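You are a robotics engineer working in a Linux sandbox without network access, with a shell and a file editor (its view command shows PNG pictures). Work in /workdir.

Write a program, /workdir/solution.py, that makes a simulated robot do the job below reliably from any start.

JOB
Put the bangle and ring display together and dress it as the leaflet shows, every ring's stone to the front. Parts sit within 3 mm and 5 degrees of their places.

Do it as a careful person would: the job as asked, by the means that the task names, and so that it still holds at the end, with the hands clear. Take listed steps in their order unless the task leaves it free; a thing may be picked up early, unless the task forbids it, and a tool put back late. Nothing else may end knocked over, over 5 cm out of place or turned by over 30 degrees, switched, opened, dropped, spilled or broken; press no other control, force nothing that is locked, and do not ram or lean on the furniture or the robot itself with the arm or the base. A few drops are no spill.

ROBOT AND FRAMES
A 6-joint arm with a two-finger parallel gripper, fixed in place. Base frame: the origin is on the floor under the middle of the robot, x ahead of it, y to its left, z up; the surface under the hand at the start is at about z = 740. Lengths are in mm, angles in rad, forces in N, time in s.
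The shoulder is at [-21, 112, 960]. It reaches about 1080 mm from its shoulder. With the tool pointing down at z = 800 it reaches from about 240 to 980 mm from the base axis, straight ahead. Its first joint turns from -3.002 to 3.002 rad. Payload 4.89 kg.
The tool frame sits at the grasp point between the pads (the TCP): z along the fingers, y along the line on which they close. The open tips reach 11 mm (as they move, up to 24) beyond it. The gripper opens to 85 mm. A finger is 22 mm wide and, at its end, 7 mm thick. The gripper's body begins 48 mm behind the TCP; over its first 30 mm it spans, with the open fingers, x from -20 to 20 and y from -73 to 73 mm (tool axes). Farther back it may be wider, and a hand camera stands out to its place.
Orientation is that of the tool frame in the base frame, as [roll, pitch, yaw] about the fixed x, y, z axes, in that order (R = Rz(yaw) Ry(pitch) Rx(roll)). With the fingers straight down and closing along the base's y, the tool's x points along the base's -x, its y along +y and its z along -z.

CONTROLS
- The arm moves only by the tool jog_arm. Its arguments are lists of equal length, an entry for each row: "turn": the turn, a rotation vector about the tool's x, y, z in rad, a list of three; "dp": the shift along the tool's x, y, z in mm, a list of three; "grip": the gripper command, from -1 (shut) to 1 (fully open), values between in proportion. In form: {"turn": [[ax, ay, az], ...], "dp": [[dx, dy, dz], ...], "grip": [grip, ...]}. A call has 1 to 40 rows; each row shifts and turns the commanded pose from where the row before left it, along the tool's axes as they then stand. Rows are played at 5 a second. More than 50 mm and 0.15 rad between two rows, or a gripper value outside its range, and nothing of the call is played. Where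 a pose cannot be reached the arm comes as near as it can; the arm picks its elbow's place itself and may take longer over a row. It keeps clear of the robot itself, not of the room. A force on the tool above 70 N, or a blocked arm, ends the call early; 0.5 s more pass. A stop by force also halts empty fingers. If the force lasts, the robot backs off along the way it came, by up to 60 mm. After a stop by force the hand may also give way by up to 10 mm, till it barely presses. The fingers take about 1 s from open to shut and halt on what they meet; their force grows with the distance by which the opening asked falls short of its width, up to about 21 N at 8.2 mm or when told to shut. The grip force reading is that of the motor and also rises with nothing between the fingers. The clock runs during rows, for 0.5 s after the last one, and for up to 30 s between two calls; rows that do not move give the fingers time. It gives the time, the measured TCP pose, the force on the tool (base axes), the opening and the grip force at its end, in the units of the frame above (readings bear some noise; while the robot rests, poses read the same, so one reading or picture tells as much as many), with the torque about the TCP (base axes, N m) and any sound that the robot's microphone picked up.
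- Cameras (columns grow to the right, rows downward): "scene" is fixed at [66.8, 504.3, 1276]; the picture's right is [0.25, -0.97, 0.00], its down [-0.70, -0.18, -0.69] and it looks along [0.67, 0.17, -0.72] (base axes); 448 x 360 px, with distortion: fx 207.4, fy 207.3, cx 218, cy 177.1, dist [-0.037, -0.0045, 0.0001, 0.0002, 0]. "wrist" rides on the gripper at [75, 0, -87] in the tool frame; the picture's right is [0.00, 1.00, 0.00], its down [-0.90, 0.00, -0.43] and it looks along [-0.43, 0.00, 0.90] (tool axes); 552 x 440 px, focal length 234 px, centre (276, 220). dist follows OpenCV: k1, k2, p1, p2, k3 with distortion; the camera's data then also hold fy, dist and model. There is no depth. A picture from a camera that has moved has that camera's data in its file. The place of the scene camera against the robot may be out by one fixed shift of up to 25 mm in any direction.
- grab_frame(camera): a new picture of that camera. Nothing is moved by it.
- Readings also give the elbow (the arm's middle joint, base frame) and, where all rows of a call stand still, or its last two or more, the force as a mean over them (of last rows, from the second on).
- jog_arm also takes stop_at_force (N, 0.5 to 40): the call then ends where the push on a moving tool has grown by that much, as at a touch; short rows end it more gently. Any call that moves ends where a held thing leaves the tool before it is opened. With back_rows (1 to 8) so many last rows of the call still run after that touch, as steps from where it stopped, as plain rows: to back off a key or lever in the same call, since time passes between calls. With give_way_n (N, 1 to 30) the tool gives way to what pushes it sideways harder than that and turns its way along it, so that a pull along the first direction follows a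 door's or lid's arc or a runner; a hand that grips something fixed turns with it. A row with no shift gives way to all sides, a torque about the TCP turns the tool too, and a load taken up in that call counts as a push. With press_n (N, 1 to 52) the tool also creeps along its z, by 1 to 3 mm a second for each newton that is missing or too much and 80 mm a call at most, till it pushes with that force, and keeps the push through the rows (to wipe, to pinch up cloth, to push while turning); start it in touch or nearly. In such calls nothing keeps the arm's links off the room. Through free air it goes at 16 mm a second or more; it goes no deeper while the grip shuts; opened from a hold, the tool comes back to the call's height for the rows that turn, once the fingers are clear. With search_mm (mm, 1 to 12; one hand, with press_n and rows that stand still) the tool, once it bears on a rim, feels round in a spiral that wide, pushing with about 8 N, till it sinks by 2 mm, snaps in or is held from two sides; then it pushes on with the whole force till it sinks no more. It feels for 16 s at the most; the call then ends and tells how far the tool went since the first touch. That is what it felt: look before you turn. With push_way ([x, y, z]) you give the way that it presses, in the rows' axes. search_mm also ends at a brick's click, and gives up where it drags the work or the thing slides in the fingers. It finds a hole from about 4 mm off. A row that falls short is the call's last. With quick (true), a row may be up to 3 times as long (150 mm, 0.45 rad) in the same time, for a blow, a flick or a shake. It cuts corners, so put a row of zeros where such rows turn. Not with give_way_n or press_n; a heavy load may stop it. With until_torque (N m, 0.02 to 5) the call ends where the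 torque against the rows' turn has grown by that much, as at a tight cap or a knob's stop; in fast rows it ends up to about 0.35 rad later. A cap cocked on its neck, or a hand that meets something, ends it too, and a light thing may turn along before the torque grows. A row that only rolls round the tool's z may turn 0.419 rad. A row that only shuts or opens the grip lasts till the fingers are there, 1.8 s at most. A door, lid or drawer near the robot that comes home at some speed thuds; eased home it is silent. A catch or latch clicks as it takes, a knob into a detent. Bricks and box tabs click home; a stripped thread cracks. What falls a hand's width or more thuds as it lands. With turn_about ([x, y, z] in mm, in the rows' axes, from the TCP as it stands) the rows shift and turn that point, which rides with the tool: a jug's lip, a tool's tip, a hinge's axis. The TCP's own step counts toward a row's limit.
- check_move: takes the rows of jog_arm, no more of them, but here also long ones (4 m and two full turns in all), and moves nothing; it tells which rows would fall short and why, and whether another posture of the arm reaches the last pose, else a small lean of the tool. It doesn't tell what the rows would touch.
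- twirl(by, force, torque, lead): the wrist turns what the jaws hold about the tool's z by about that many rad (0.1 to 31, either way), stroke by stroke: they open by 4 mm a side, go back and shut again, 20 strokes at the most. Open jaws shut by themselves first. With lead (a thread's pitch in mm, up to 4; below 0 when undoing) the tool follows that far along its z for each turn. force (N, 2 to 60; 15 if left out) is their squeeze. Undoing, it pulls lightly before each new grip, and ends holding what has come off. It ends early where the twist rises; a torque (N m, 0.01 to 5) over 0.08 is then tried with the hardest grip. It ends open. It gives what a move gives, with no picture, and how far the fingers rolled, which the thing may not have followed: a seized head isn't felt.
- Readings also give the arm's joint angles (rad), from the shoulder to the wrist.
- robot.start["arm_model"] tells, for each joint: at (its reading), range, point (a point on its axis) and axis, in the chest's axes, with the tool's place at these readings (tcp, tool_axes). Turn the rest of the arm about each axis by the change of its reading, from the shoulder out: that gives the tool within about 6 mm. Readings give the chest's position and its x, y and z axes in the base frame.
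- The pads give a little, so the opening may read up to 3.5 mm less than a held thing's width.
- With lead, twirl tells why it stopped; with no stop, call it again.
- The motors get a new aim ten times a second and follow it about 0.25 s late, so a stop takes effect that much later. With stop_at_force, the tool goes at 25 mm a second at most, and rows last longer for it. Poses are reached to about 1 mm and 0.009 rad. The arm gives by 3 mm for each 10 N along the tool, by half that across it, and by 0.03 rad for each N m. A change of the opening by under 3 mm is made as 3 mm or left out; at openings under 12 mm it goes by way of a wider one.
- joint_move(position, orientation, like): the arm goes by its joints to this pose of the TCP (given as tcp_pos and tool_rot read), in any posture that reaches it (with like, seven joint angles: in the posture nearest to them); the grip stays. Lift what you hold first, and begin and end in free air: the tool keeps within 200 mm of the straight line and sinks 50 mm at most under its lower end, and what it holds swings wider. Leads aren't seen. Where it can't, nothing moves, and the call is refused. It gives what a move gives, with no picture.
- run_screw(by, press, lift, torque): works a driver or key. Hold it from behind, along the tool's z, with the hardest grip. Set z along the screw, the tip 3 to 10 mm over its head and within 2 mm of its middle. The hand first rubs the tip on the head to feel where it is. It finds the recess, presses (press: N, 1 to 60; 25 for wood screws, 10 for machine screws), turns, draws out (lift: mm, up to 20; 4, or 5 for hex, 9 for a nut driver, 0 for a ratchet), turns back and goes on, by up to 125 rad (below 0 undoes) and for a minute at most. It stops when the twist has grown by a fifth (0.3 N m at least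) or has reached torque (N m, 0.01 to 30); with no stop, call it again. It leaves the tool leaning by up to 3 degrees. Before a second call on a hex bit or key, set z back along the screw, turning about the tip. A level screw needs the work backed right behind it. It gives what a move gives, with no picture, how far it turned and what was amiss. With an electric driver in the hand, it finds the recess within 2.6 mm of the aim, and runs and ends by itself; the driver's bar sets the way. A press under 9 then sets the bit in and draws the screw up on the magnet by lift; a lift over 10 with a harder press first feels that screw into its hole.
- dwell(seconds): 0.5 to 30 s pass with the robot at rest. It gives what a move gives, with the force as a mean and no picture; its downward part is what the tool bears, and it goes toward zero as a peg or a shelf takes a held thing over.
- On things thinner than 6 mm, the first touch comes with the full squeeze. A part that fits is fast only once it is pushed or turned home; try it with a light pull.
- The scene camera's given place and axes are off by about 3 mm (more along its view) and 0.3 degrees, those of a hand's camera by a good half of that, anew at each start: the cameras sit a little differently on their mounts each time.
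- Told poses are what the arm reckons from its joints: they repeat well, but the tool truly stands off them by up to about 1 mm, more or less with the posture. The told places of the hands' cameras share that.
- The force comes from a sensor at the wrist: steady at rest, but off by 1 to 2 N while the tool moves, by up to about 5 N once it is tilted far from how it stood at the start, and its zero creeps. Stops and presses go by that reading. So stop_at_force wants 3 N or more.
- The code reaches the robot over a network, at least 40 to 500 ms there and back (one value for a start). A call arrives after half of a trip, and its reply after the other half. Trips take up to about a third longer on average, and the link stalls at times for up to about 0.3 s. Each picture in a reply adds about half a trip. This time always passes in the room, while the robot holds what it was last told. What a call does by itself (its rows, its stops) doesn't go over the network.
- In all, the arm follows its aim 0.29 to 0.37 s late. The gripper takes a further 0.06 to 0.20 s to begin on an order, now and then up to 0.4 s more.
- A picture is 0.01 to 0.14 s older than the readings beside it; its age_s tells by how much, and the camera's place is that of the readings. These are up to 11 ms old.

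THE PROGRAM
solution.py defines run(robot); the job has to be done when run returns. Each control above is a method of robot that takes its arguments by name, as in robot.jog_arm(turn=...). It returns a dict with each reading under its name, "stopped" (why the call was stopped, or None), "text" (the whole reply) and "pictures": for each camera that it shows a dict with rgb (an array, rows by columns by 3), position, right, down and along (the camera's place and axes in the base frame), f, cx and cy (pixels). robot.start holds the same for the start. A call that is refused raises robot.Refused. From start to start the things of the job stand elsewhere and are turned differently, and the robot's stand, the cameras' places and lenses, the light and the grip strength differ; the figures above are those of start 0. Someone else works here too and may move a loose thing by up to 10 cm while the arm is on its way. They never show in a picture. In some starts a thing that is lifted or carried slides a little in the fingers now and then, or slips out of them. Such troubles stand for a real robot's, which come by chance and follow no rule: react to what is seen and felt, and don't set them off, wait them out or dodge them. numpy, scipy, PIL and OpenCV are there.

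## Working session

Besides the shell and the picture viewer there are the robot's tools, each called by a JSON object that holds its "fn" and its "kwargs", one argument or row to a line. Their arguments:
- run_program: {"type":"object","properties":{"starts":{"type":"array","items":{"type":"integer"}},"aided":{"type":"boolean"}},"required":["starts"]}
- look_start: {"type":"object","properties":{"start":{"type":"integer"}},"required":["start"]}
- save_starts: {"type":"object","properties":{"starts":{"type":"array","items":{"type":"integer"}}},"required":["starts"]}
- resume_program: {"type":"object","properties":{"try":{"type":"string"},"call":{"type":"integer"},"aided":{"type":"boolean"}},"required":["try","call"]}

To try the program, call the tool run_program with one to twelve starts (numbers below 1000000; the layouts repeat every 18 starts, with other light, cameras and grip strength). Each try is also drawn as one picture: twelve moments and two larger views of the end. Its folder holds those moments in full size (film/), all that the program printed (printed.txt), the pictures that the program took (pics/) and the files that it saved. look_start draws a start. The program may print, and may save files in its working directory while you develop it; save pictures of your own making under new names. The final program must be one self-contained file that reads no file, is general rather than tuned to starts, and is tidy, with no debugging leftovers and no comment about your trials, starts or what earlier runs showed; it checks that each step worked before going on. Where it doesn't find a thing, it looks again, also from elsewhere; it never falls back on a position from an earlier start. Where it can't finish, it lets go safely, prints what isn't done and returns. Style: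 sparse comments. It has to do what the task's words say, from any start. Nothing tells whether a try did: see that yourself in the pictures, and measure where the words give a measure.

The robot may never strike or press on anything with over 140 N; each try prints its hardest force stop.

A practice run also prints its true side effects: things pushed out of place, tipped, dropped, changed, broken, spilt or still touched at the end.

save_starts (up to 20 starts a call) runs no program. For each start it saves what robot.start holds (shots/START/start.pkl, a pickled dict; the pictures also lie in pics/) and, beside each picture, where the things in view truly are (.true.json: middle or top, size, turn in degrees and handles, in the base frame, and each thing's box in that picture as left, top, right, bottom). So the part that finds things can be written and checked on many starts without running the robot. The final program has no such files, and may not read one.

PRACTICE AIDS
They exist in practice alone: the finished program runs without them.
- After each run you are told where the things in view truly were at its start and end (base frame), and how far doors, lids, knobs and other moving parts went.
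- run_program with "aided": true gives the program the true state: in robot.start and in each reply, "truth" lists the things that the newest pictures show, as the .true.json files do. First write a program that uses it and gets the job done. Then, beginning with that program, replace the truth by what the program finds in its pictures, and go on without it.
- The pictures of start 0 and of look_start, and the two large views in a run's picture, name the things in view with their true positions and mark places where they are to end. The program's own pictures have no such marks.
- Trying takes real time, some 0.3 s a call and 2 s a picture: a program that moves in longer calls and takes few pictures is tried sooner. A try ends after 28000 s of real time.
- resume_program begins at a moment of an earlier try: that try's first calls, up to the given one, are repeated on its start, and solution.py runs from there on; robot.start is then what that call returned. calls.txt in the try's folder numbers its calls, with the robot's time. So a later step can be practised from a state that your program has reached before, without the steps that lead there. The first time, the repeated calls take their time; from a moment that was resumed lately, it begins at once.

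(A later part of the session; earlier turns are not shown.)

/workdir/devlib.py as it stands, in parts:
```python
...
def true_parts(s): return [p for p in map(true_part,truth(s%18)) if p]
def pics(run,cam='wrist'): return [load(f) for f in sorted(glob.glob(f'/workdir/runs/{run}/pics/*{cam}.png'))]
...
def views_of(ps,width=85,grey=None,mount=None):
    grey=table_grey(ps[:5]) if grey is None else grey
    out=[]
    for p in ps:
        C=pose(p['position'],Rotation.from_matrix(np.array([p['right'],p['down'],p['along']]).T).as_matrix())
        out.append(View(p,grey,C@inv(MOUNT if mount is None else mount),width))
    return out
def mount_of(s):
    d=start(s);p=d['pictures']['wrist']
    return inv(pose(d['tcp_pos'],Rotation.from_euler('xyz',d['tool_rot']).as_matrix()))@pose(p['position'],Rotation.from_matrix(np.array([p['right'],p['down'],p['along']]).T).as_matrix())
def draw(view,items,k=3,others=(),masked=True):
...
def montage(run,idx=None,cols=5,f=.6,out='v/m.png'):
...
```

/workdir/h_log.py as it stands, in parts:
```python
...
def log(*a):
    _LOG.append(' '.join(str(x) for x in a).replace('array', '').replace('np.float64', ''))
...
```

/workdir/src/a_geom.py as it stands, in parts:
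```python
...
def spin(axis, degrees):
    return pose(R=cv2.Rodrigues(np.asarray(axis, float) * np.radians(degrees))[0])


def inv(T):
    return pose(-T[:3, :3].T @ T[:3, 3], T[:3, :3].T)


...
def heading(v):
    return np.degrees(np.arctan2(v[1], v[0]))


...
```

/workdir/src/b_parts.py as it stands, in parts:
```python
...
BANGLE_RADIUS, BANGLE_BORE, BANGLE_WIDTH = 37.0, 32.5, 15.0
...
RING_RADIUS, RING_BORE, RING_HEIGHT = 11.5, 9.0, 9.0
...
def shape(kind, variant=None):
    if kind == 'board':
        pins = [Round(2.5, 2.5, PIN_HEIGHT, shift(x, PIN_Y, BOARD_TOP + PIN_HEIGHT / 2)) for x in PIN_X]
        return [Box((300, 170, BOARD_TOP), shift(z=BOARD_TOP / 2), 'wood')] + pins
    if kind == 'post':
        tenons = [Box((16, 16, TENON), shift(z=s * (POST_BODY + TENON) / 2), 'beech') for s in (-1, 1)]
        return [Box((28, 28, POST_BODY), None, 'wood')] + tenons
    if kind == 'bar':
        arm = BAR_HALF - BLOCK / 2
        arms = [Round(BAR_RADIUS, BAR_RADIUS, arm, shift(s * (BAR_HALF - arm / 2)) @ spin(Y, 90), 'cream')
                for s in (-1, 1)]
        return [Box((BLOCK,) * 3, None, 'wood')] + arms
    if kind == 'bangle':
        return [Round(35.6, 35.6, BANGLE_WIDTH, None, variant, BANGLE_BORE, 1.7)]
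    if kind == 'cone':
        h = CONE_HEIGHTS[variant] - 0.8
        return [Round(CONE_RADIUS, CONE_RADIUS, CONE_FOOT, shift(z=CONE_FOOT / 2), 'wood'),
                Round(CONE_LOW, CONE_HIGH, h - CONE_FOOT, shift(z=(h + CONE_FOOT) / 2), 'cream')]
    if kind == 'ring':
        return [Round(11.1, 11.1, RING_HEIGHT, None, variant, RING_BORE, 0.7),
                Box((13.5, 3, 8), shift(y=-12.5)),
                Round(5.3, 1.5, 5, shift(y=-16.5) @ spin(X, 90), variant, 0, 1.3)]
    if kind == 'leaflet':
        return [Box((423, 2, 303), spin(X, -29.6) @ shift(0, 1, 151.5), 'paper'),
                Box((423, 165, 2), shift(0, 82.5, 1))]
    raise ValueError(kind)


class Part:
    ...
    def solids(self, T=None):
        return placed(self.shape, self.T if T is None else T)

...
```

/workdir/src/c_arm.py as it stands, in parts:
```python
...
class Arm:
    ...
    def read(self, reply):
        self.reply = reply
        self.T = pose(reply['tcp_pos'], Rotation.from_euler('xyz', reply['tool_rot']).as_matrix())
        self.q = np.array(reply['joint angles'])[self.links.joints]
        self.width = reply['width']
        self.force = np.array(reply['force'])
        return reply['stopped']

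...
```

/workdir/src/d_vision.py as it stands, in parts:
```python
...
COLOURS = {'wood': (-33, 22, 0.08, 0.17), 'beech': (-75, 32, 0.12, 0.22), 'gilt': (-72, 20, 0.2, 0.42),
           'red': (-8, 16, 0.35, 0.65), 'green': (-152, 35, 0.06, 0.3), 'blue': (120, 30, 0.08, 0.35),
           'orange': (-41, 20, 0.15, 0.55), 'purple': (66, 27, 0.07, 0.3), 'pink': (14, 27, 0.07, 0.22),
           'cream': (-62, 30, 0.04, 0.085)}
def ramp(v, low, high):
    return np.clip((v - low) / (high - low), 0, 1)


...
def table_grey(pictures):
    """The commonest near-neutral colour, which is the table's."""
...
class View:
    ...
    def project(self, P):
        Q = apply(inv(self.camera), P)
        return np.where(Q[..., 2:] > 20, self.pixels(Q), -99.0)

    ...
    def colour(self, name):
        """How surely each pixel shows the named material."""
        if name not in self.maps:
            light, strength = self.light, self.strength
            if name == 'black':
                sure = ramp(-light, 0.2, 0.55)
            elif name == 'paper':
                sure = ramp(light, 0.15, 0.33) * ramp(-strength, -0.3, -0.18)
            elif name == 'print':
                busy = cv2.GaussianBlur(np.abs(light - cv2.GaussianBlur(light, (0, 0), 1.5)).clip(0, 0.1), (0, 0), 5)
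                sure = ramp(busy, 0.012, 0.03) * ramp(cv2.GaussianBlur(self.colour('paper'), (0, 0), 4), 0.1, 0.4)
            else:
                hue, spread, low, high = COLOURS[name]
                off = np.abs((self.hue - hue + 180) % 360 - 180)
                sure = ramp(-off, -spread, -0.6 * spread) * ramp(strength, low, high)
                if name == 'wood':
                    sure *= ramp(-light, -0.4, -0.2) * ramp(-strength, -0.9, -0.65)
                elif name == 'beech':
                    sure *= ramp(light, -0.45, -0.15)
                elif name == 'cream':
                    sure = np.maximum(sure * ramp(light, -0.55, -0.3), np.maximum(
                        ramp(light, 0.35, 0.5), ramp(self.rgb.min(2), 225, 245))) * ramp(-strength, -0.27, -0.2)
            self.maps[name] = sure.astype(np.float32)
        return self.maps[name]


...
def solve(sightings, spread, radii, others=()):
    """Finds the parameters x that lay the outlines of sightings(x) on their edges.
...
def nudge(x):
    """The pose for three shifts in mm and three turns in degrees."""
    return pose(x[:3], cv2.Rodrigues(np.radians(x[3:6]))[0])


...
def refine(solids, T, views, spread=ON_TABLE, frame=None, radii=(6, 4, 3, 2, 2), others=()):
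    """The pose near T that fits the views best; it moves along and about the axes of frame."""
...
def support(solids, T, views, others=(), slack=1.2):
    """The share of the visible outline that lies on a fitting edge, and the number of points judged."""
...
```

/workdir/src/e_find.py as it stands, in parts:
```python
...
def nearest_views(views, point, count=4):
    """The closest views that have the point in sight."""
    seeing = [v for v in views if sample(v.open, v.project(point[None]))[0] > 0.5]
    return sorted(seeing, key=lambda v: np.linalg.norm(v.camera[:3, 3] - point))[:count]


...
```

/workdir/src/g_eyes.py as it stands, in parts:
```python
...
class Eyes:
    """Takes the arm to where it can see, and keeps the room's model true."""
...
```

```bash
cd /workdir
sed -n '/pick red bangle hang/,$p' runs/011_start1/log.txt | cut -c1-250 | tail -22; echo; sed -n '/pick short cone/,$p' runs/011_start2/log.txt | grep -v '^  at\|lifted\|was' | cut -c1-190 | head -120
```

```text
pick red bangle hang 23.0 tilt 45 45  [next pic 111]
 sight red bangle 0.67 [-1.39 -0.72  0.  ] [0. 0. 0.]  [next pic 113]
 sight red bangle 0.55 [ 0.68 -0.07  0.  ] [ 0.  0. -0.]
  at [0.01 0.02 0.27] [-0.7 -0.1  0.2]
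  shut 76.8 38.9 [-0.9 -0.4  0. ]  [next pic 117]
 hold red bangle w 76.8 0.65 [  0.71 254.  ] [ 1.87 -0.16  0.93] [ 0.72 -5.7   0.65]
  lifted [ 0.   0.2 -0.3]  [next pic 119]
 hold red bangle w 76.8 0.7 [  0.74 255.  ] [ 2.26 -0.19  1.04] [ 0.71 -5.75  0.64]  [next pic 121]
 hold red bangle w 76.8 0.62 [  0.49 267.  ] [ 4.1   0.67 -3.16] [-1.07 -2.76 -1.02]
  SLID
 board 0.66 [-2.19 -1.82  0.  ] [ 0.    0.   -0.05]
   was (0.423523569896277, 232)  [next pic 123]
 hold red bangle w 76.8 0.65 [  0.81 257.  ] [-0.4   0.24 -0.17] [ 0.26 -0.27  0.29]
 board 0.73 [-2.31 -1.84  0.  ] [ 0.    0.   -0.12]
   was (0.4666682653514618, 232)
  slid False [-0.3  0.8 -0.7]  [next pic 125]
 hold red bangle w 76.8 0.61 [  0.74 256.  ] [-0.22  0.18 -0.31] [0.28 0.6  0.29]
  hung False [-0.14 -0.52  0.82] [-0.3  0.5  0.9]
pick red bangle fit 23.8 tilt 30 15  [next pic 132]
 sight red bangle 0.21 [-3.61  2.04  0.28] [ 3.58  3.47 -0.38]
FIND red bangle {'name': 'carnelian bangle', 'centre': [485.0, 474.0, 903.0], 'size': [74.0, 74.0, 15.0], 'yaw': -134.0, 'tilt': 90, 'foot_top_z': [850.0, 955.0]}
cpu 26

pick short cone fit 23.8 tilt 28 28  [next pic 231]
 sight short cone 0.92 [-0.97  1.1   0.  ] [0. 0. 0.]  [next pic 233]
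 sight short cone 0.9 [-0.16  0.01  0.  ] [ 0.  0. -0.]
  shut 31.2 30.7 [-1.4 -0.2  1.9]  [next pic 237]
 hold short cone w 31.2 0.61 [ 0.69 90.  ] [-0.02 -0.   -1.1 ] [0.01 2.33 0.  ]
 hold short cone w 31.2 0.74 [ 0.8 90. ] [-0.21  0.28 -1.16] [-0.01  0.5  -0.01]  [next pic 241]
 hold short cone w 31.2 0.39 [ 0.42 90.  ] [ 0.13 -0.32 -0.56] [-0.02  1.73 -0.01]
 board 0.92 [-1.45  0.01  0.  ] [ 0.  0. -0.]
  push 6 True [-0.46 -0.78 11.02] [-1.6  0.9  1.2]
  search time_s: 438.5
tcp_pos: [251.3, 506.3, 797.0]
tool_rot: [3.14, -0.496, -0.381]
force: [-0.1, -0.6, 2.0]
mean force: [-2.62, 1.06, 8.23]
torque: [0.13, 0.06, 0.05]
width: 31.2
grip_force: 31.3
joint angles: [1.175, 0.522, 0.0, 2.0, 2.529, 2.066, -1.588]
elbow: [135.2, 197.9, 1328.0]
joints allow a turn about the tool's z of: [4.538, -1.396]
the tool went since the first touch: [-1.0, 0.6, -11.9]
chest position: [-0.1, 0.1, 960.1]
chest axes: [[1.0, 0.0, 0.0], [0.0, 1.0, 0.0], [0.0, 0.0, 1.0]]
stopped in row 2: it sank and bears again, or is held from two sides; the commanded pose is now the measured one [-1.36 -0.48 -0.58] [-0.1 -0.6  2. ]
  push 15 True [-0.1   0.   -0.58] [0.1 0.  2.2]  [next pic 246]
 hold short cone w 31.2 0.53 [ 0.56 91.  ] [-0.02 -0.59 -0.47] [-0.01  1.78 -0.01]  [next pic 249]
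 sight short cone 0.65 [-0.9  -0.29  1.35] [-0.35 -0.63  0.  ]
 TRUE short cone [-111.59  -48.45   56.  ] 67.80138863728962 0 home [-112.  -48.   30.]
pick medium cone fit 22.9 tilt 20 20  [next pic 252]
 sight medium cone 0.9 [-0.13 -1.81  0.  ] [0. 0. 0.]  [next pic 254]
 sight medium cone 0.88 [ 0.08 -0.36  0.  ] [0. 0. 0.]
  shut 30.8 30.8 [-0.9  0.9  1.2]  [next pic 258]
 hold medium cone w 30.8 0.82 [ 0.77 92.  ] [-0.43 -0.67 -0.44] [-0.21  0.33 -0.08]
 hold medium cone w 30.8 0.85 [ 0.77 92.  ] [-0.72 -0.66 -0.19] [-0.32  0.29 -0.12]  [next pic 262]
 hold medium cone w 30.8 0.51 [ 0.37 93.  ] [-1.1  -0.58 -0.75] [-0.2   0.27 -0.07]
 board 0.85 [-0.93 -0.33  0.  ] [0. 0. 0.]
  push 6 True [-0.08  0.65 12.  ] [ 0.  -0.7  1.5]
  search time_s: 472.7
tcp_pos: [288.8, 461.4, 797.9]
tool_rot: [-3.138, -0.352, -0.377]
force: [-0.2, -0.8, 3.3]
mean force: [-2.02, -2.31, 8.55]
torque: [0.15, 0.04, 0.07]
width: 30.8
grip_force: 31.1
joint angles: [1.009, 0.438, 0.0, 2.119, 2.628, 1.916, -1.768]
elbow: [149.9, 156.1, 1345.0]
joints allow a turn about the tool's z of: [4.712, -1.222]
the tool went since the first touch: [-0.7, -0.9, -11.6]
chest position: [-0.1, 0.1, 960.1]
chest axes: [[1.0, 0.0, 0.0], [0.0, 1.0, 0.0], [0.0, 0.0, 1.0]]
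stopped in row 2: it sank and bears again, or is held from two sides; the commanded pose is now the measured one [-0.78 -0.45  0.4 ] [-0.2 -0.8  3.3]
  push 15 True [0.  0.  0.5] [-0.2 -0.8  3.4]  [next pic 267]
 hold medium cone w 30.8 0.62 [ 0.47 92.  ] [-1.29 -0.63 -0.06] [-0.26  0.04 -0.1 ]  [next pic 270]
 sight medium cone 0.63 [-1.47  0.2   1.4 ] [ 0.12 -0.05 -0.  ]
 TRUE medium cone [-55.99 -48.94  64.  ] 39.80138863728961 0 home [-56. -48.  30.]
pick tall cone fit 23.1 tilt 28 28  [next pic 273]
 sight tall cone 0.9 [-1.7  -0.52  0.  ] [0. 0. 0.]  [next pic 275]
 sight tall cone 0.92 [-0.1  -0.05  0.  ] [ 0.  0. -0.]
  shut 30.0 30.0 [-0.4  0.7  1. ]  [next pic 279]
 hold tall cone w 30.0 0.83 [ 0.74 82.  ] [ 0.36 -0.81 -0.97] [-0.15  0.18 -0.08]
 hold tall cone w 30.0 0.82 [ 0.82 85.  ] [ 0.42 -0.37 -0.8 ] [-0.09  0.17 -0.05]  [next pic 284]
 hold tall cone w 30.0 0.51 [ 0.55 83.  ] [ 1.51 -0.1  -0.74] [-0.14 -0.13 -0.07]
 board 0.9 [-0.15 -1.32  0.  ] [ 0.    0.   -0.07]
  push 6 True [ 0.1  -1.08 12.32] [-1.2 -1.2  1.3]
  search time_s: 519.0
tcp_pos: [328.3, 408.4, 797.5]
tool_rot: [3.138, -0.504, 1.696]
force: [-0.6, 0.2, 2.1]
mean force: [-0.02, -2.76, 7.97]
torque: [-0.14, -0.12, -0.04]
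width: 30.0
grip_force: 30.8
joint angles: [0.466, 0.356, 0.0, 2.428, 2.971, 1.098, 1.957]
elbow: [189.0, 73.1, 1358.2]
joints allow a turn about the tool's z of: [1.047, -4.887]
the tool went since the first touch: [0.1, -1.4, -12.1]
chest position: [-0.1, 0.1, 960.1]
chest axes: [[1.0, 0.0, 0.0], [0.0, 1.0, 0.0], [0.0, 0.0, 1.0]]
stopped in row 2: it sank and bears again, or is held from two sides; the commanded pose is now the measured one [ 0.1  -2.38 -0.08] [-0.6  0.2  2.1]
  push 15 True [ 0.    0.1  -0.18] [-0.3  0.4  3.7]  [next pic 289]
 hold tall cone w 30.0 0.55 [ 0.58 82.  ] [ 1.39 -0.17 -0.54] [ 0.02 -0.09  0.01]  [next pic 292]
 sight tall cone 0.56 [-0.23 -0.67  0.78] [ 0.29  0.09 -0.  ]
 TRUE tall cone [ -0.55 -48.02  72.  ] 23.801388637289612 0 home [  0. -48.  30.]
pick medium cone fit 23.8 tilt 28 28  [next pic 295]
 sight medium cone 0.82 [-0.15 -2.07  0.  ] [0. 0. 0.]  [next pic 297]
 sight medium cone 0.82 [-0.05  0.01  0.  ] [ 0.  0. -0.]
  shut 30.8 30.7 [-0.4 -0.5  2.1]  [next pic 301]
 hold medium cone w 30.8 0.82 [ 0.94 87.  ] [ 0.39 -0.36 -0.44] [-0.05  0.49 -0.03]
 hold medium cone w 30.8 0.81 [ 0.91 88.  ] [ 0.34 -0.27 -0.67] [-0.03  0.52 -0.01]  [next pic 305]
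 hold medium cone w 30.8 0.47 [ 0.58 86.  ] [-0.16 -0.4   0.22] [-0.31 -0.2  -0.16]
 board 0.84 [-0.43 -0.77  0.  ] [ 0.    0.   -0.08]
  push 6 True [ 0.07 -0.17 11.22] [0. 0. 1.]
  search time_s: 553.6
tcp_pos: [363.8, 365.4, 797.3]
tool_rot: [3.141, -0.497, 1.717]
force: [-0.3, 0.5, 2.2]
mean force: [-1.5, -0.94, 7.38]
torque: [-0.16, -0.08, 0.01]
width: 30.8
grip_force: 31.0
joint angles: [0.33, 0.325, 0.0, 2.426, 2.848, 1.082, 1.778]
elbow: [186.0, 51.2, 1363.1]
joints allow a turn about the tool's z of: [1.222, -4.712]
the tool went since the first touch: [0.5, -1.1, -11.5]
chest position: [-0.1, 0.1, 960.1]
chest axes: [[1.0, 0.0, 0.0], [0.0, 1.0, 0.0], [0.0, 0.0, 1.0]]
stopped in row 2: it sank and bears again, or is held from two sides; the commanded pose is now the measured one [ 0.97 -1.37 -0.28] [-0.3  0.5  2.2]
  push 15 True [ 0.   -0.1  -0.28] [-0.3  0.   2.6]  [next pic 310]
 hold medium cone w 30.8 0.53 [ 0.6 87. ] [ 0.15 -0.43  0.09] [-0.25 -0.59 -0.13]  [next pic 313]
 sight medium cone 0.63 [ 0.24 -0.73  1.13] [ 0.46  0.23 -0.  ]
 TRUE medium cone [ 55.67 -47.73  64.  ] 211.80138863728962 0 home [ 56. -48.  30.]
pick short cone fit 23.8 tilt 28 28  [next pic 316]
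 sight short cone 0.88 [ 0.74 -0.48  0.  ] [ 0.  0. -0.]  [next pic 318]
 sight short cone 0.91 [0.33 0.2  0.  ] [ 0.  0. -0.]
  shut 30.0 30.7 [ 0.  -0.3  0.7]  [next pic 322]
 hold short cone w 30.0 0.77 [ 0.8 84. ] [-0.82  0.34 -0.71] [-0.02  1.5  -0.01]
 hold short cone w 30.0 0.84 [ 0.87 84.  ] [-0.64  0.41 -0.74] [-0.01  1.07 -0.  ]  [next pic 326]
 hold short cone w 30.0 0.45 [ 0.5 88. ] [-0.71  0.02 -0.18] [0.01 1.5  0.01]
 board 0.83 [ 0.17 -1.03  0.  ] [ 0.    0.   -0.07]
```

```bash
cd /workdir; grep -a 'push\|board \|first touch\|TRUE\|SLID\|SOUND' runs/011_start1/log.txt | cut -c1-200 | head -14; tail -5 runs/011_start2/log.txt | cut -c1-250; python -c "
from devlib import *
montage('011_start2',[-1,-2,-3,-4,-7,-8],3,1)"
```

```text
 board 0.87 [-0.57 -0.89  0.  ] [ 0.    0.   -0.05]
  push 6 True [ 0.31  0.51 21.04] [ 1.8  1.4 -1.8]
the tool went since the first touch: [-0.2, -2.0, -0.6]
  push 25 False [-0.1  -0.1   1.34] [-3.8  2.5 31.2]  [next pic 47]
 TRUE post [ 0.9  48.62 90.  ] 89.7390732531718 0 home [ 0. 50. 90.]
 board 0.8 [-1.28 -3.44  0.  ] [ 0.    0.   -0.05]
  push 6 True [ 0.37 -0.81  0.68] [-1.2  0.4  0.2]
  push 25 False [ 0.37 -0.31  0.68] [-1.9 -4.3 18.6]  [next pic 67]
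 TRUE bar [  0.9   48.62 173.  ] 179.7390732531718 0 home [  0.  50. 173.]
 board 0.88 [ 0.86 -4.12  0.  ] [0.   0.   0.05]
 TRUE gilt bangle [-54.26  48.87 162.  ] -90.2609267468282 90 home [-54.   50.  162.5]
  SLID
 board 0.66 [-2.19 -1.82  0.  ] [ 0.    0.   -0.05]
 board 0.73 [-2.31 -1.84  0.  ] [ 0.    0.   -0.12]
 TRUE short cone [111.89 -47.43  56.  ] 169.80138863728962 0 home [112. -48.  30.]
pick orange ring fit 20.6 tilt 10 10  [next pic 336]
 sight orange ring 0.38 [-0.97  0.84  0.  ] [0.   0.   0.29]
FIND orange ring {'name': 'orange enamel ring', 'centre': [472.0, 136.0, 744.0], 'size': [23.0, 31.0, 9.0], 'yaw': 3.0, 'tilt': 0, 'foot_top_z': [740.0, 749.0]}
cpu 34
```

View /workdir/v/m.png

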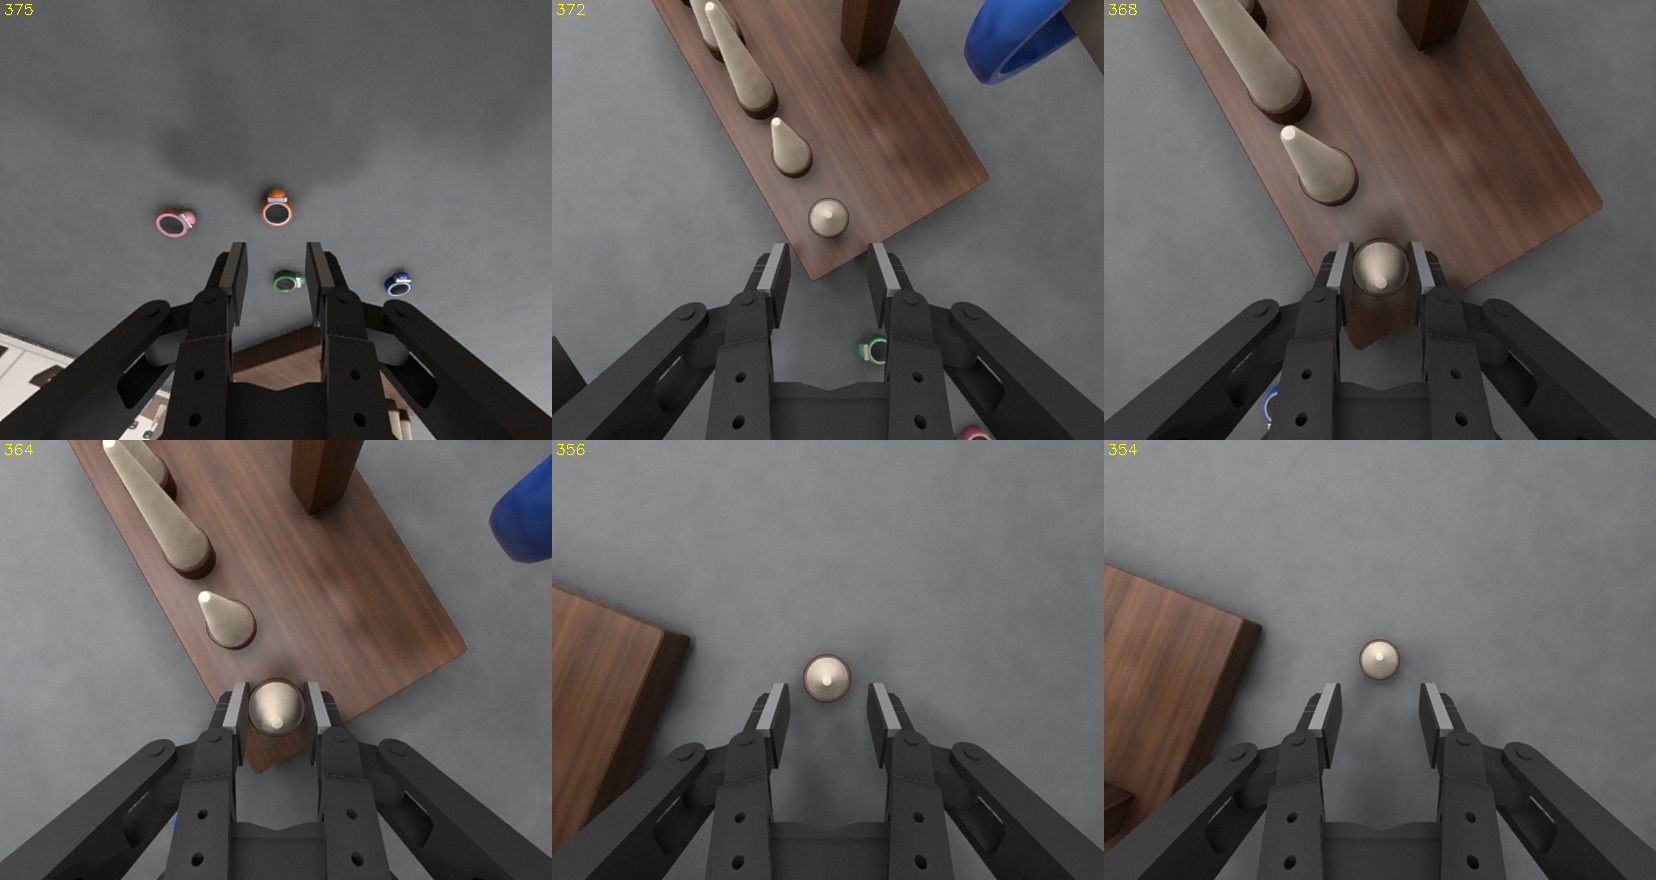

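```bash
cd /workdir; sed -n '/pick green bangle hang/,/TRUE blue/p' runs/011_start2/log.txt | grep -v 'lifted\|was' | cut -c1-170; grep -a 'push\|first touch' runs/011_start2/log.txt | head -5 | cut -c1-150
```

```text
pick green bangle hang 22.9 tilt 45 47  [next pic 147]
 sight green bangle 0.54 [-0.78  1.18  0.  ] [0. 0. 0.]  [next pic 149]
 sight green bangle 0.57 [0.05 0.11 0.  ] [0. 0. 0.]
  at [ 0.06 -0.29  0.18] [0.  0.3 1. ]
  shut 75.6 30.5 [0.4 0.3 1.6]  [next pic 153]
 hold green bangle w 75.6 0.72 [  0.8 253. ] [ 1.83 -0.06  1.35] [-1.02 -6.84 -0.91]
 hold green bangle w 75.6 0.71 [  0.85 255.  ] [2.24 0.07 1.26] [-0.27 -7.34 -0.24]  [next pic 158]
 hold green bangle w 75.6 0.74 [  0.5 265. ] [ 4.05  0.12 -2.14] [ 0.19 -6.47  0.17]
  SLID
 board 0.84 [ 1.41 -0.7   0.  ] [0.   0.   0.07]
 hold green bangle w 75.6 0.7 [  0.89 250.  ] [-0.02  0.27 -0.3 ] [-0.24 -1.79 -0.31]
 board 0.81 [ 1.61 -0.67  0.  ] [0.  0.  0.1]
  slid False [-0.5  0.6  0.5]  [next pic 162]
 hold green bangle w 75.6 0.66 [  0.81 251.  ] [-0.37  0.34 -0.06] [-0.3   1.29 -0.38]
  hung False [-0.16 -0.53  1.01] [0.  0.2 2.6]
pick green bangle fit 23.9 tilt 30 0  [next pic 169]
 sight green bangle 0.74 [ 1.33 -5.14  1.25] [0.02 0.02 0.93]  [next pic 171]
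 sight green bangle 0.87 [ 1.49 -0.93 -0.69] [-1.51 -1.25 -0.15]
pick green bangle fit 24.0 tilt 15 0  [next pic 175]
 sight green bangle 0.88 [0.51 0.5  0.65] [ 0.19  0.12 -0.81]  [next pic 177]
 sight green bangle 0.85 [-0.13  0.33 -0.08] [-0.47 -0.38 -0.06]
  at [ 0.04 -0.41  0.43] [-0.8 -0.4  0.9]
  shut 75.6 30.6 [-0.7 -0.7  1.1]  [next pic 181]
 hold green bangle w 75.6 0.69 [  0.76 131.  ] [-0.71  0.33  1.27] [-0.    0.8   0.02]
 hold green bangle w 75.6 0.83 [  0.88 143.  ] [-0.77  0.39  1.18] [ 0.    0.74 -0.05]
  slid False [-1.2 -0.3  0.6]  [next pic 185]
 hold green bangle w 75.6 0.75 [  0.86 136.  ] [-0.88 -0.01  1.32] [-0.    0.82  0.19]
  hung False [0.01 0.09 1.6 ] [-0.9 -0.3  2.6]  [next pic 190]
 sight green bangle 0.88 [ 1.96 -2.3   1.84] [-0.73 -0.57 -0.39]
 TRUE green bangle [-92.71  49.94 161.  ] -89.19861136271038 91 home [-97.   50.  162.5]
pick blue bangle hang 23.0 tilt 45 47  [next pic 193]
 sight blue bangle 0.55 [-0.57 -0.87  0.  ] [ 0.  0. -0.]  [next pic 195]
 sight blue bangle 0.47 [-0.03  0.01  0.  ] [ 0.  0. -0.]
  at [-0.09  0.15  0.46] [-1.3  1.1  1.9]
  shut 74.4 30.0 [-0.7  0.2  1.4]  [next pic 199]
 hold blue bangle w 74.4 0.65 [  0.74 264.  ] [ 1.93 -0.42  1.1 ] [ 0.83 -5.56  0.75]
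 hold blue bangle w 74.4 0.75 [  0.79 261.  ] [ 2.25 -0.23  1.3 ] [ 1.12 -5.9   1.01]  [next pic 204]
 hold blue bangle w 74.4 0.66 [  0.71 261.  ] [ 2.39  0.09 -2.2 ] [-0.02 -4.79 -0.02]
 board 0.77 [-0.74  1.13  0.  ] [0. 0. 0.]
  slid False [-0.6  0.7  0.6]  [next pic 206]
 hold blue bangle w 74.4 0.66 [  0.66 260.  ] [ 2.3  -0.05 -2.55] [ 0.13 -5.17  0.12]
  hung False [-0.37  0.22  1.17] [-0.1  1.1  1.2]
pick blue bangle fit 23.8 tilt 30 0  [next pic 213]
 sight blue bangle 0.83 [-1.74  0.18  2.33] [-0.15 -0.12 -0.44]  [next pic 215]
 sight blue bangle 0.88 [ 0.28  0.25 -0.39] [-0.04 -0.03  0.05]
  at [ 0.17 -0.37  0.15] [-0.6 -0.1  0.9]
  shut 76.4 30.7 [-0.6 -0.1  1.3]  [next pic 219]
 hold blue bangle w 76.4 0.85 [  0.93 178.  ] [-0.57 -0.36  0.71] [ 0.    0.04 -0.53]
 hold blue bangle w 76.4 0.83 [  0.92 151.  ] [-0.28  0.01  0.22] [-0.   -0.21 -0.16]
  slid False [-0.6 -0.8  0.4]  [next pic 223]
 hold blue bangle w 76.4 0.7 [  0.79 137.  ] [-0.39  0.01 -0.31] [-0.   -0.57 -0.13]
  hung False [ 0.24 -0.05  1.2 ] [ 0.1 -1.1  2. ]  [next pic 228]
 sight blue bangle 0.89 [-0.88  1.11  2.42] [-0.53 -0.41 -0.35]
 TRUE blue bangle [ 95.95  50.36 162.  ] -90.19861136271038 90 home [ 97.   50.  162.5]
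  push 6 True [ 0.27 -0.   21.36] [0.7 0.1 1.2]
the tool went since the first touch: [1.6, -2.9, -22.1]
  push 25 True [ 0.    0.1  -0.64] [0.2 1.  1.8]  [next pic 47]
  push 6 True [ 0.92 -0.58 -0.12] [-0.1 -0.7  0.5]
  push 25 False [ 0.32  0.12 -0.12] [-0.8 -2.8 21.1]  [next pic 67]
```

```bash
cd /workdir; head -12 runs/011_start2/log.txt | cut -c1-170; head -12 runs/011_start1/log.txt | cut -c1-170; ls runs/011_start2/pics | grep png | sed -n 17,24p | tr '\n' ' '; python -c "
from devlib import *
montage('011_start2',[17,19,20,25,26,27],3,1)"
```

```text
pick post fit 23.7 tilt 45 45  [next pic 32]
 sight post 0.89 [ 0.8  -1.58  0.  ] [ 0.    0.   -0.09]  [next pic 34]
 sight post 0.83 [-0.48  0.18  0.  ] [-0.   -0.    0.07]
  at [-0.12 -0.26  0.05] [-0.1  1.3  0.1]
  shut 28.0 30.4 [-0.6  1.4  0.5]  [next pic 38]
 hold post w 28.0 0.9 [  0.96 128.  ] [-1.41 -0.15  3.31] [-0.02  0.24 -0.01]
  SLID
  lifted [-1.3  0.8  0.1]  [next pic 40]
 hold post w 28.0 0.92 [  0.97 128.  ] [ 1.18  0.27 -3.13] [-0.13 -0.68  0.17]  [next pic 42]
 hold post w 28.0 0.56 [  0.61 126.  ] [ 0.63  0.22 -2.4 ] [-0.01 -0.03  0.06]
 board 0.89 [-0.09  0.42  0.  ] [0.   0.   0.25]
   was (0.9782163459733628, 105)
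pick post fit 23.5 tilt 45 45  [next pic 32]
 sight post 0.87 [ 0.61 -1.4   0.  ] [ 0.   -0.    0.05]  [next pic 34]
 sight post 0.79 [ 0.39 -0.42  0.  ] [-0.    0.   -0.06]
  at [-0.42  0.59  0.73] [ 0.4  1.  -0.3]
  shut 28.1 38.8 [0.4 0.4 0.1]  [next pic 38]
 hold post w 28.1 0.88 [  0.79 126.  ] [-0.17 -0.77  2.24] [ 0.2   0.55 -0.4 ]
  lifted [-0.6  1.1 -0.6]  [next pic 40]
 hold post w 28.1 0.87 [  0.93 126.  ] [ 0.29 -0.62  0.19] [ 0.04  0.41 -0.15]  [next pic 42]
 hold post w 28.1 0.54 [  0.51 127.  ] [ 1.14 -0.37  2.87] [ 0.1   0.04 -0.2 ]
 board 0.87 [-0.57 -0.89  0.  ] [ 0.    0.   -0.05]
   was (0.9794302686812386, 63)
  push 6 True [ 0.31  0.51 21.04] [ 1.8  1.4 -1.8]
041_wrist.png 043_wrist.png 048_wrist.png 050_wrist.png 053_wrist.png 059_wrist.png 062_wrist.png 066_wrist.png 
```

View /workdir/v/m.png

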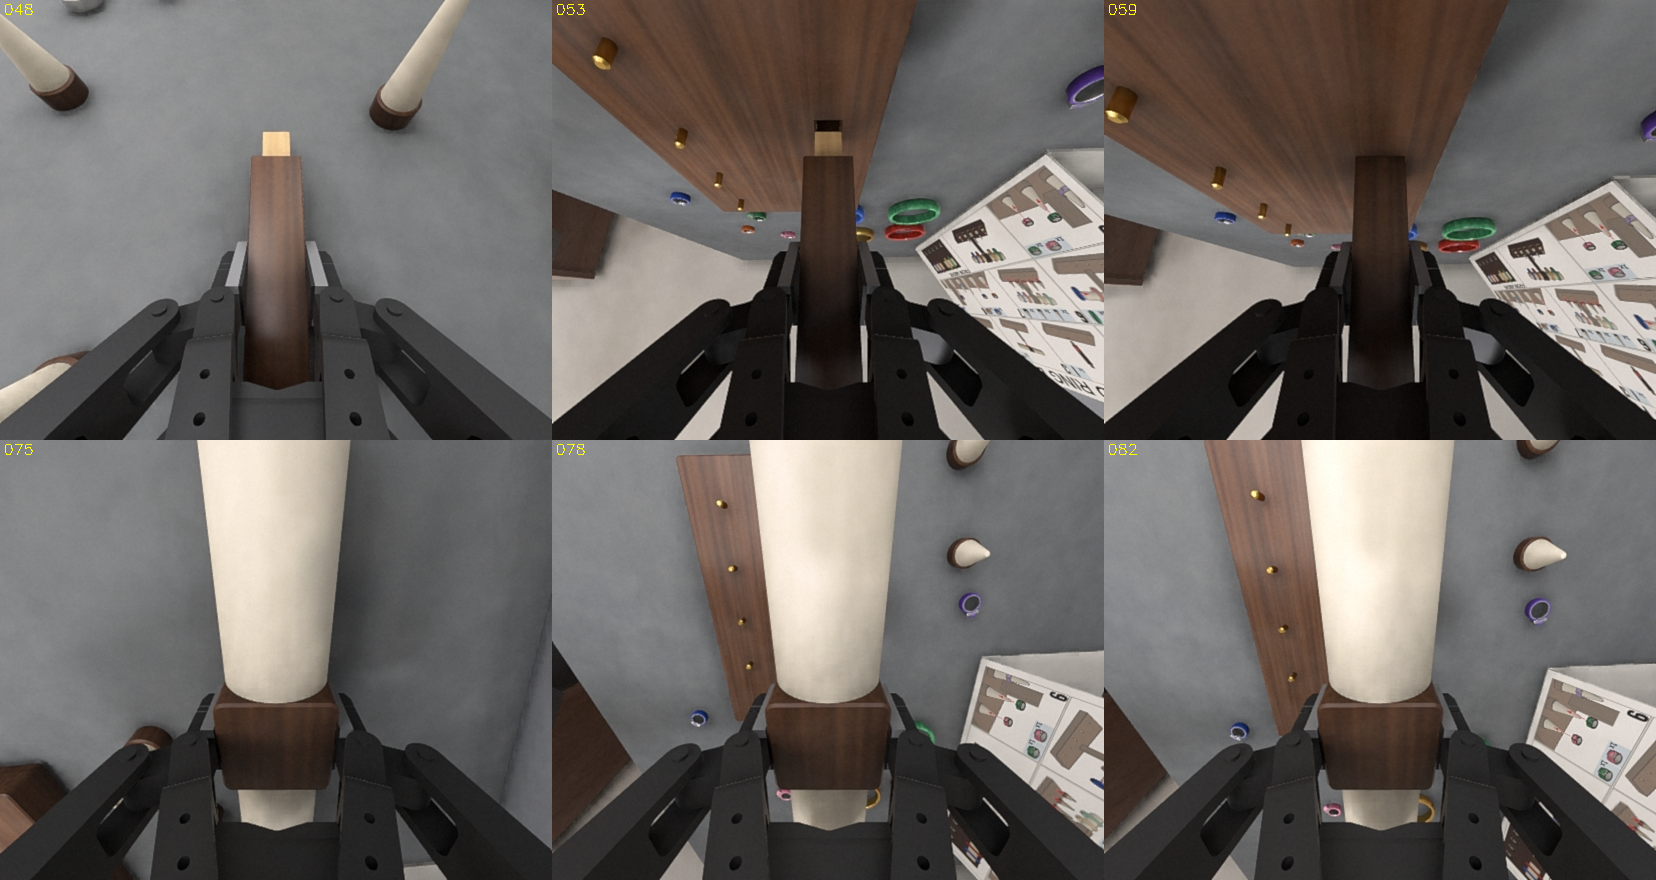

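```bash
cd /workdir; cat >> devlib.py <<'E'
def replay(run):
    s=int(run.split('start')[1]); ps=pics(run); grey=table_grey(ps[1:5]); V=views_of(ps,85,grey,mount_of(s%18) if s<18 else None)
    parts=true_parts(s); b=parts[0]
    mv=lambda x:b.T@nudge(np.array([x[0],x[1],0,0,0,x[2]]))
    x=solve(lambda x:[(v,b.shape,inv(v.told@nudge(x[3:]))@mv(x),True) for v in V[1:9]],(10,10,10,2.5,2.5,2.5,.25,.25,.25),(5,3,2,2),[q for p in parts[1:] for q in p.solids()])
    for v in V: v.camera=v.told@nudge(x[3:])
    b.T=mv(x)
    return V,parts
def crop(v,P,r,k,items=None,others=()):
    uv=v.project(P[None])[0]; im=draw(v,items or [],k,others); im=cv2.copyMakeBorder(im,r*k,r*k,r*k,r*k,0)
    x,y=(uv*k).astype(int)+r*k
    return im[y-r*k:y+r*k,x-r*k:x+r*k]
def sheet(tiles,cols,size=None,out='v/m.png'):
    if size: tiles=[cv2.resize(t,(size,size),interpolation=cv2.INTER_AREA) for t in tiles]
    tiles=list(tiles)
    while len(tiles)%cols: tiles.append(tiles[0]*0)
    cv2.imwrite('/workdir/'+out,np.vstack([np.hstack(tiles[i:i+cols]) for i in range(0,len(tiles),cols)]))
E
python - <<'E'
s=open('/workdir/src/d_vision.py').read()
s=s.replace("""            else:
                hue, spread, low, high = COLOURS[name]
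                off = np.abs((self.hue - hue + 180) % 360 - 180)
                sure = ramp(-off, -spread, -0.6 * spread) * ramp(strength, low, high)
""","""            else:
                plain = name.split()[0]
                hue, spread, low, high = COLOURS[plain]
                off = np.abs((self.hue - hue + 180) % 360 - 180)
                sure = ramp(-off, -spread, -0.6 * spread) * ramp(strength, low, high)
                if name.endswith('glossy'):
                    pale = ramp(-off, -1.3 * spread, -0.8 * spread) * ramp(strength, 0.06, 0.2)
                    beside = cv2.dilate(ramp(sure, 0.3, 0.7), np.ones((5, 5)))
                    sure = np.maximum(sure, beside * np.maximum(pale * ramp(light, -0.3, 0.0), ramp(light, 0.35, 0.6)))
""")
s=s.replace("""                if name == 'wood':
                    sure *=""","""                elif name == 'wood':
                    sure *=""")
open('/workdir/src/d_vision.py','w').write(s)
s=open('/workdir/src/b_parts.py').read()
s=s.replace("None, variant, BANGLE_BORE","None, variant + ' glossy', BANGLE_BORE").replace("None, variant, RING_BORE","None, variant + ' glossy', RING_BORE").replace("spin(X, 90), variant, 0, 1.3","spin(X, 90), variant + ' glossy', 0, 1.3")
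open('/workdir/src/b_parts.py','w').write(s)
E
cat > t_ring.py <<'E'
from devlib import *
np.set_printoptions(suppress=True,linewidth=200,precision=2)
tiles=[]
for run in ('011_start2','011_start1'):
    V,ps=replay(run)
    for p in ps:
        if p.kind!='ring': continue
        for v in nearest_views(V,p.T[:3,3],2):
            d=np.linalg.norm(v.camera[:3,3]-p.T[:3,3])
            T=refine(p.shape,p.T,[v],radii=(4,3,2,2))
            sh=support(p.shape,T,[v]); print(p,int(d),np.round(sh,2),(T-p.T)[:2,3],round(heading((inv(p.T)@T)[:3,0]),1))
            r=int(5200/d); k=max(2,110//r)
            a=crop(v,T[:3,3],r,k,[(p.shape,T)]); 
            rgb=v.rgb; v.rgb=np.dstack([v.colour(p.variant+' glossy')*255,v.colour(p.variant)*255,v.colour(p.variant)*255]); b=crop(v,T[:3,3],r,k); v.rgb=rgb
            tiles+=[a,b]
sheet(tiles,8,190)
E
python t_ring.py
```

```text
orange ring 182 [ 0.45 45.  ] [-0.97  0.83] -0.8
orange ring 338 [ 1. 19.] [-3.43 -0.82] -5.5
blue ring 240 [ 0. 39.] [0. 0.] 0.0
blue ring 290 [ 1. 22.] [-1.73 -1.94] -5.6
purple ring 140 [ 0.57 63.  ] [-0.69 -0.02] 1.8
purple ring 165 [ 0.53 52.  ] [-1.1   0.36] -0.9
green ring 238 [ 0.73 38.  ] [-1.25  0.95] -0.8
green ring 243 [ 0.75 20.  ] [-1.48 -1.28] -0.3
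orange ring 300 [ 0.66 41.  ] [-2.38 -0.82] 1.0
orange ring 309 [ 0.51 46.  ] [-1.42 -0.14] -2.1
blue ring 324 [ 0.78 18.  ] [-1.82 -3.31] -3.3
blue ring 325 [ 0.74 22.  ] [-1.38 -3.13] 3.5
purple ring 298 [ 0.56 27.  ] [-1.14 -1.56] -2.9
purple ring 299 [ 0.76 39.  ] [-0.87 -1.62] 1.8
green ring 199 [ 0.66 52.  ] [-1.58  0.57] 3.6
green ring 216 [ 0.47 61.  ] [-1.46  0.41] 2.5
```

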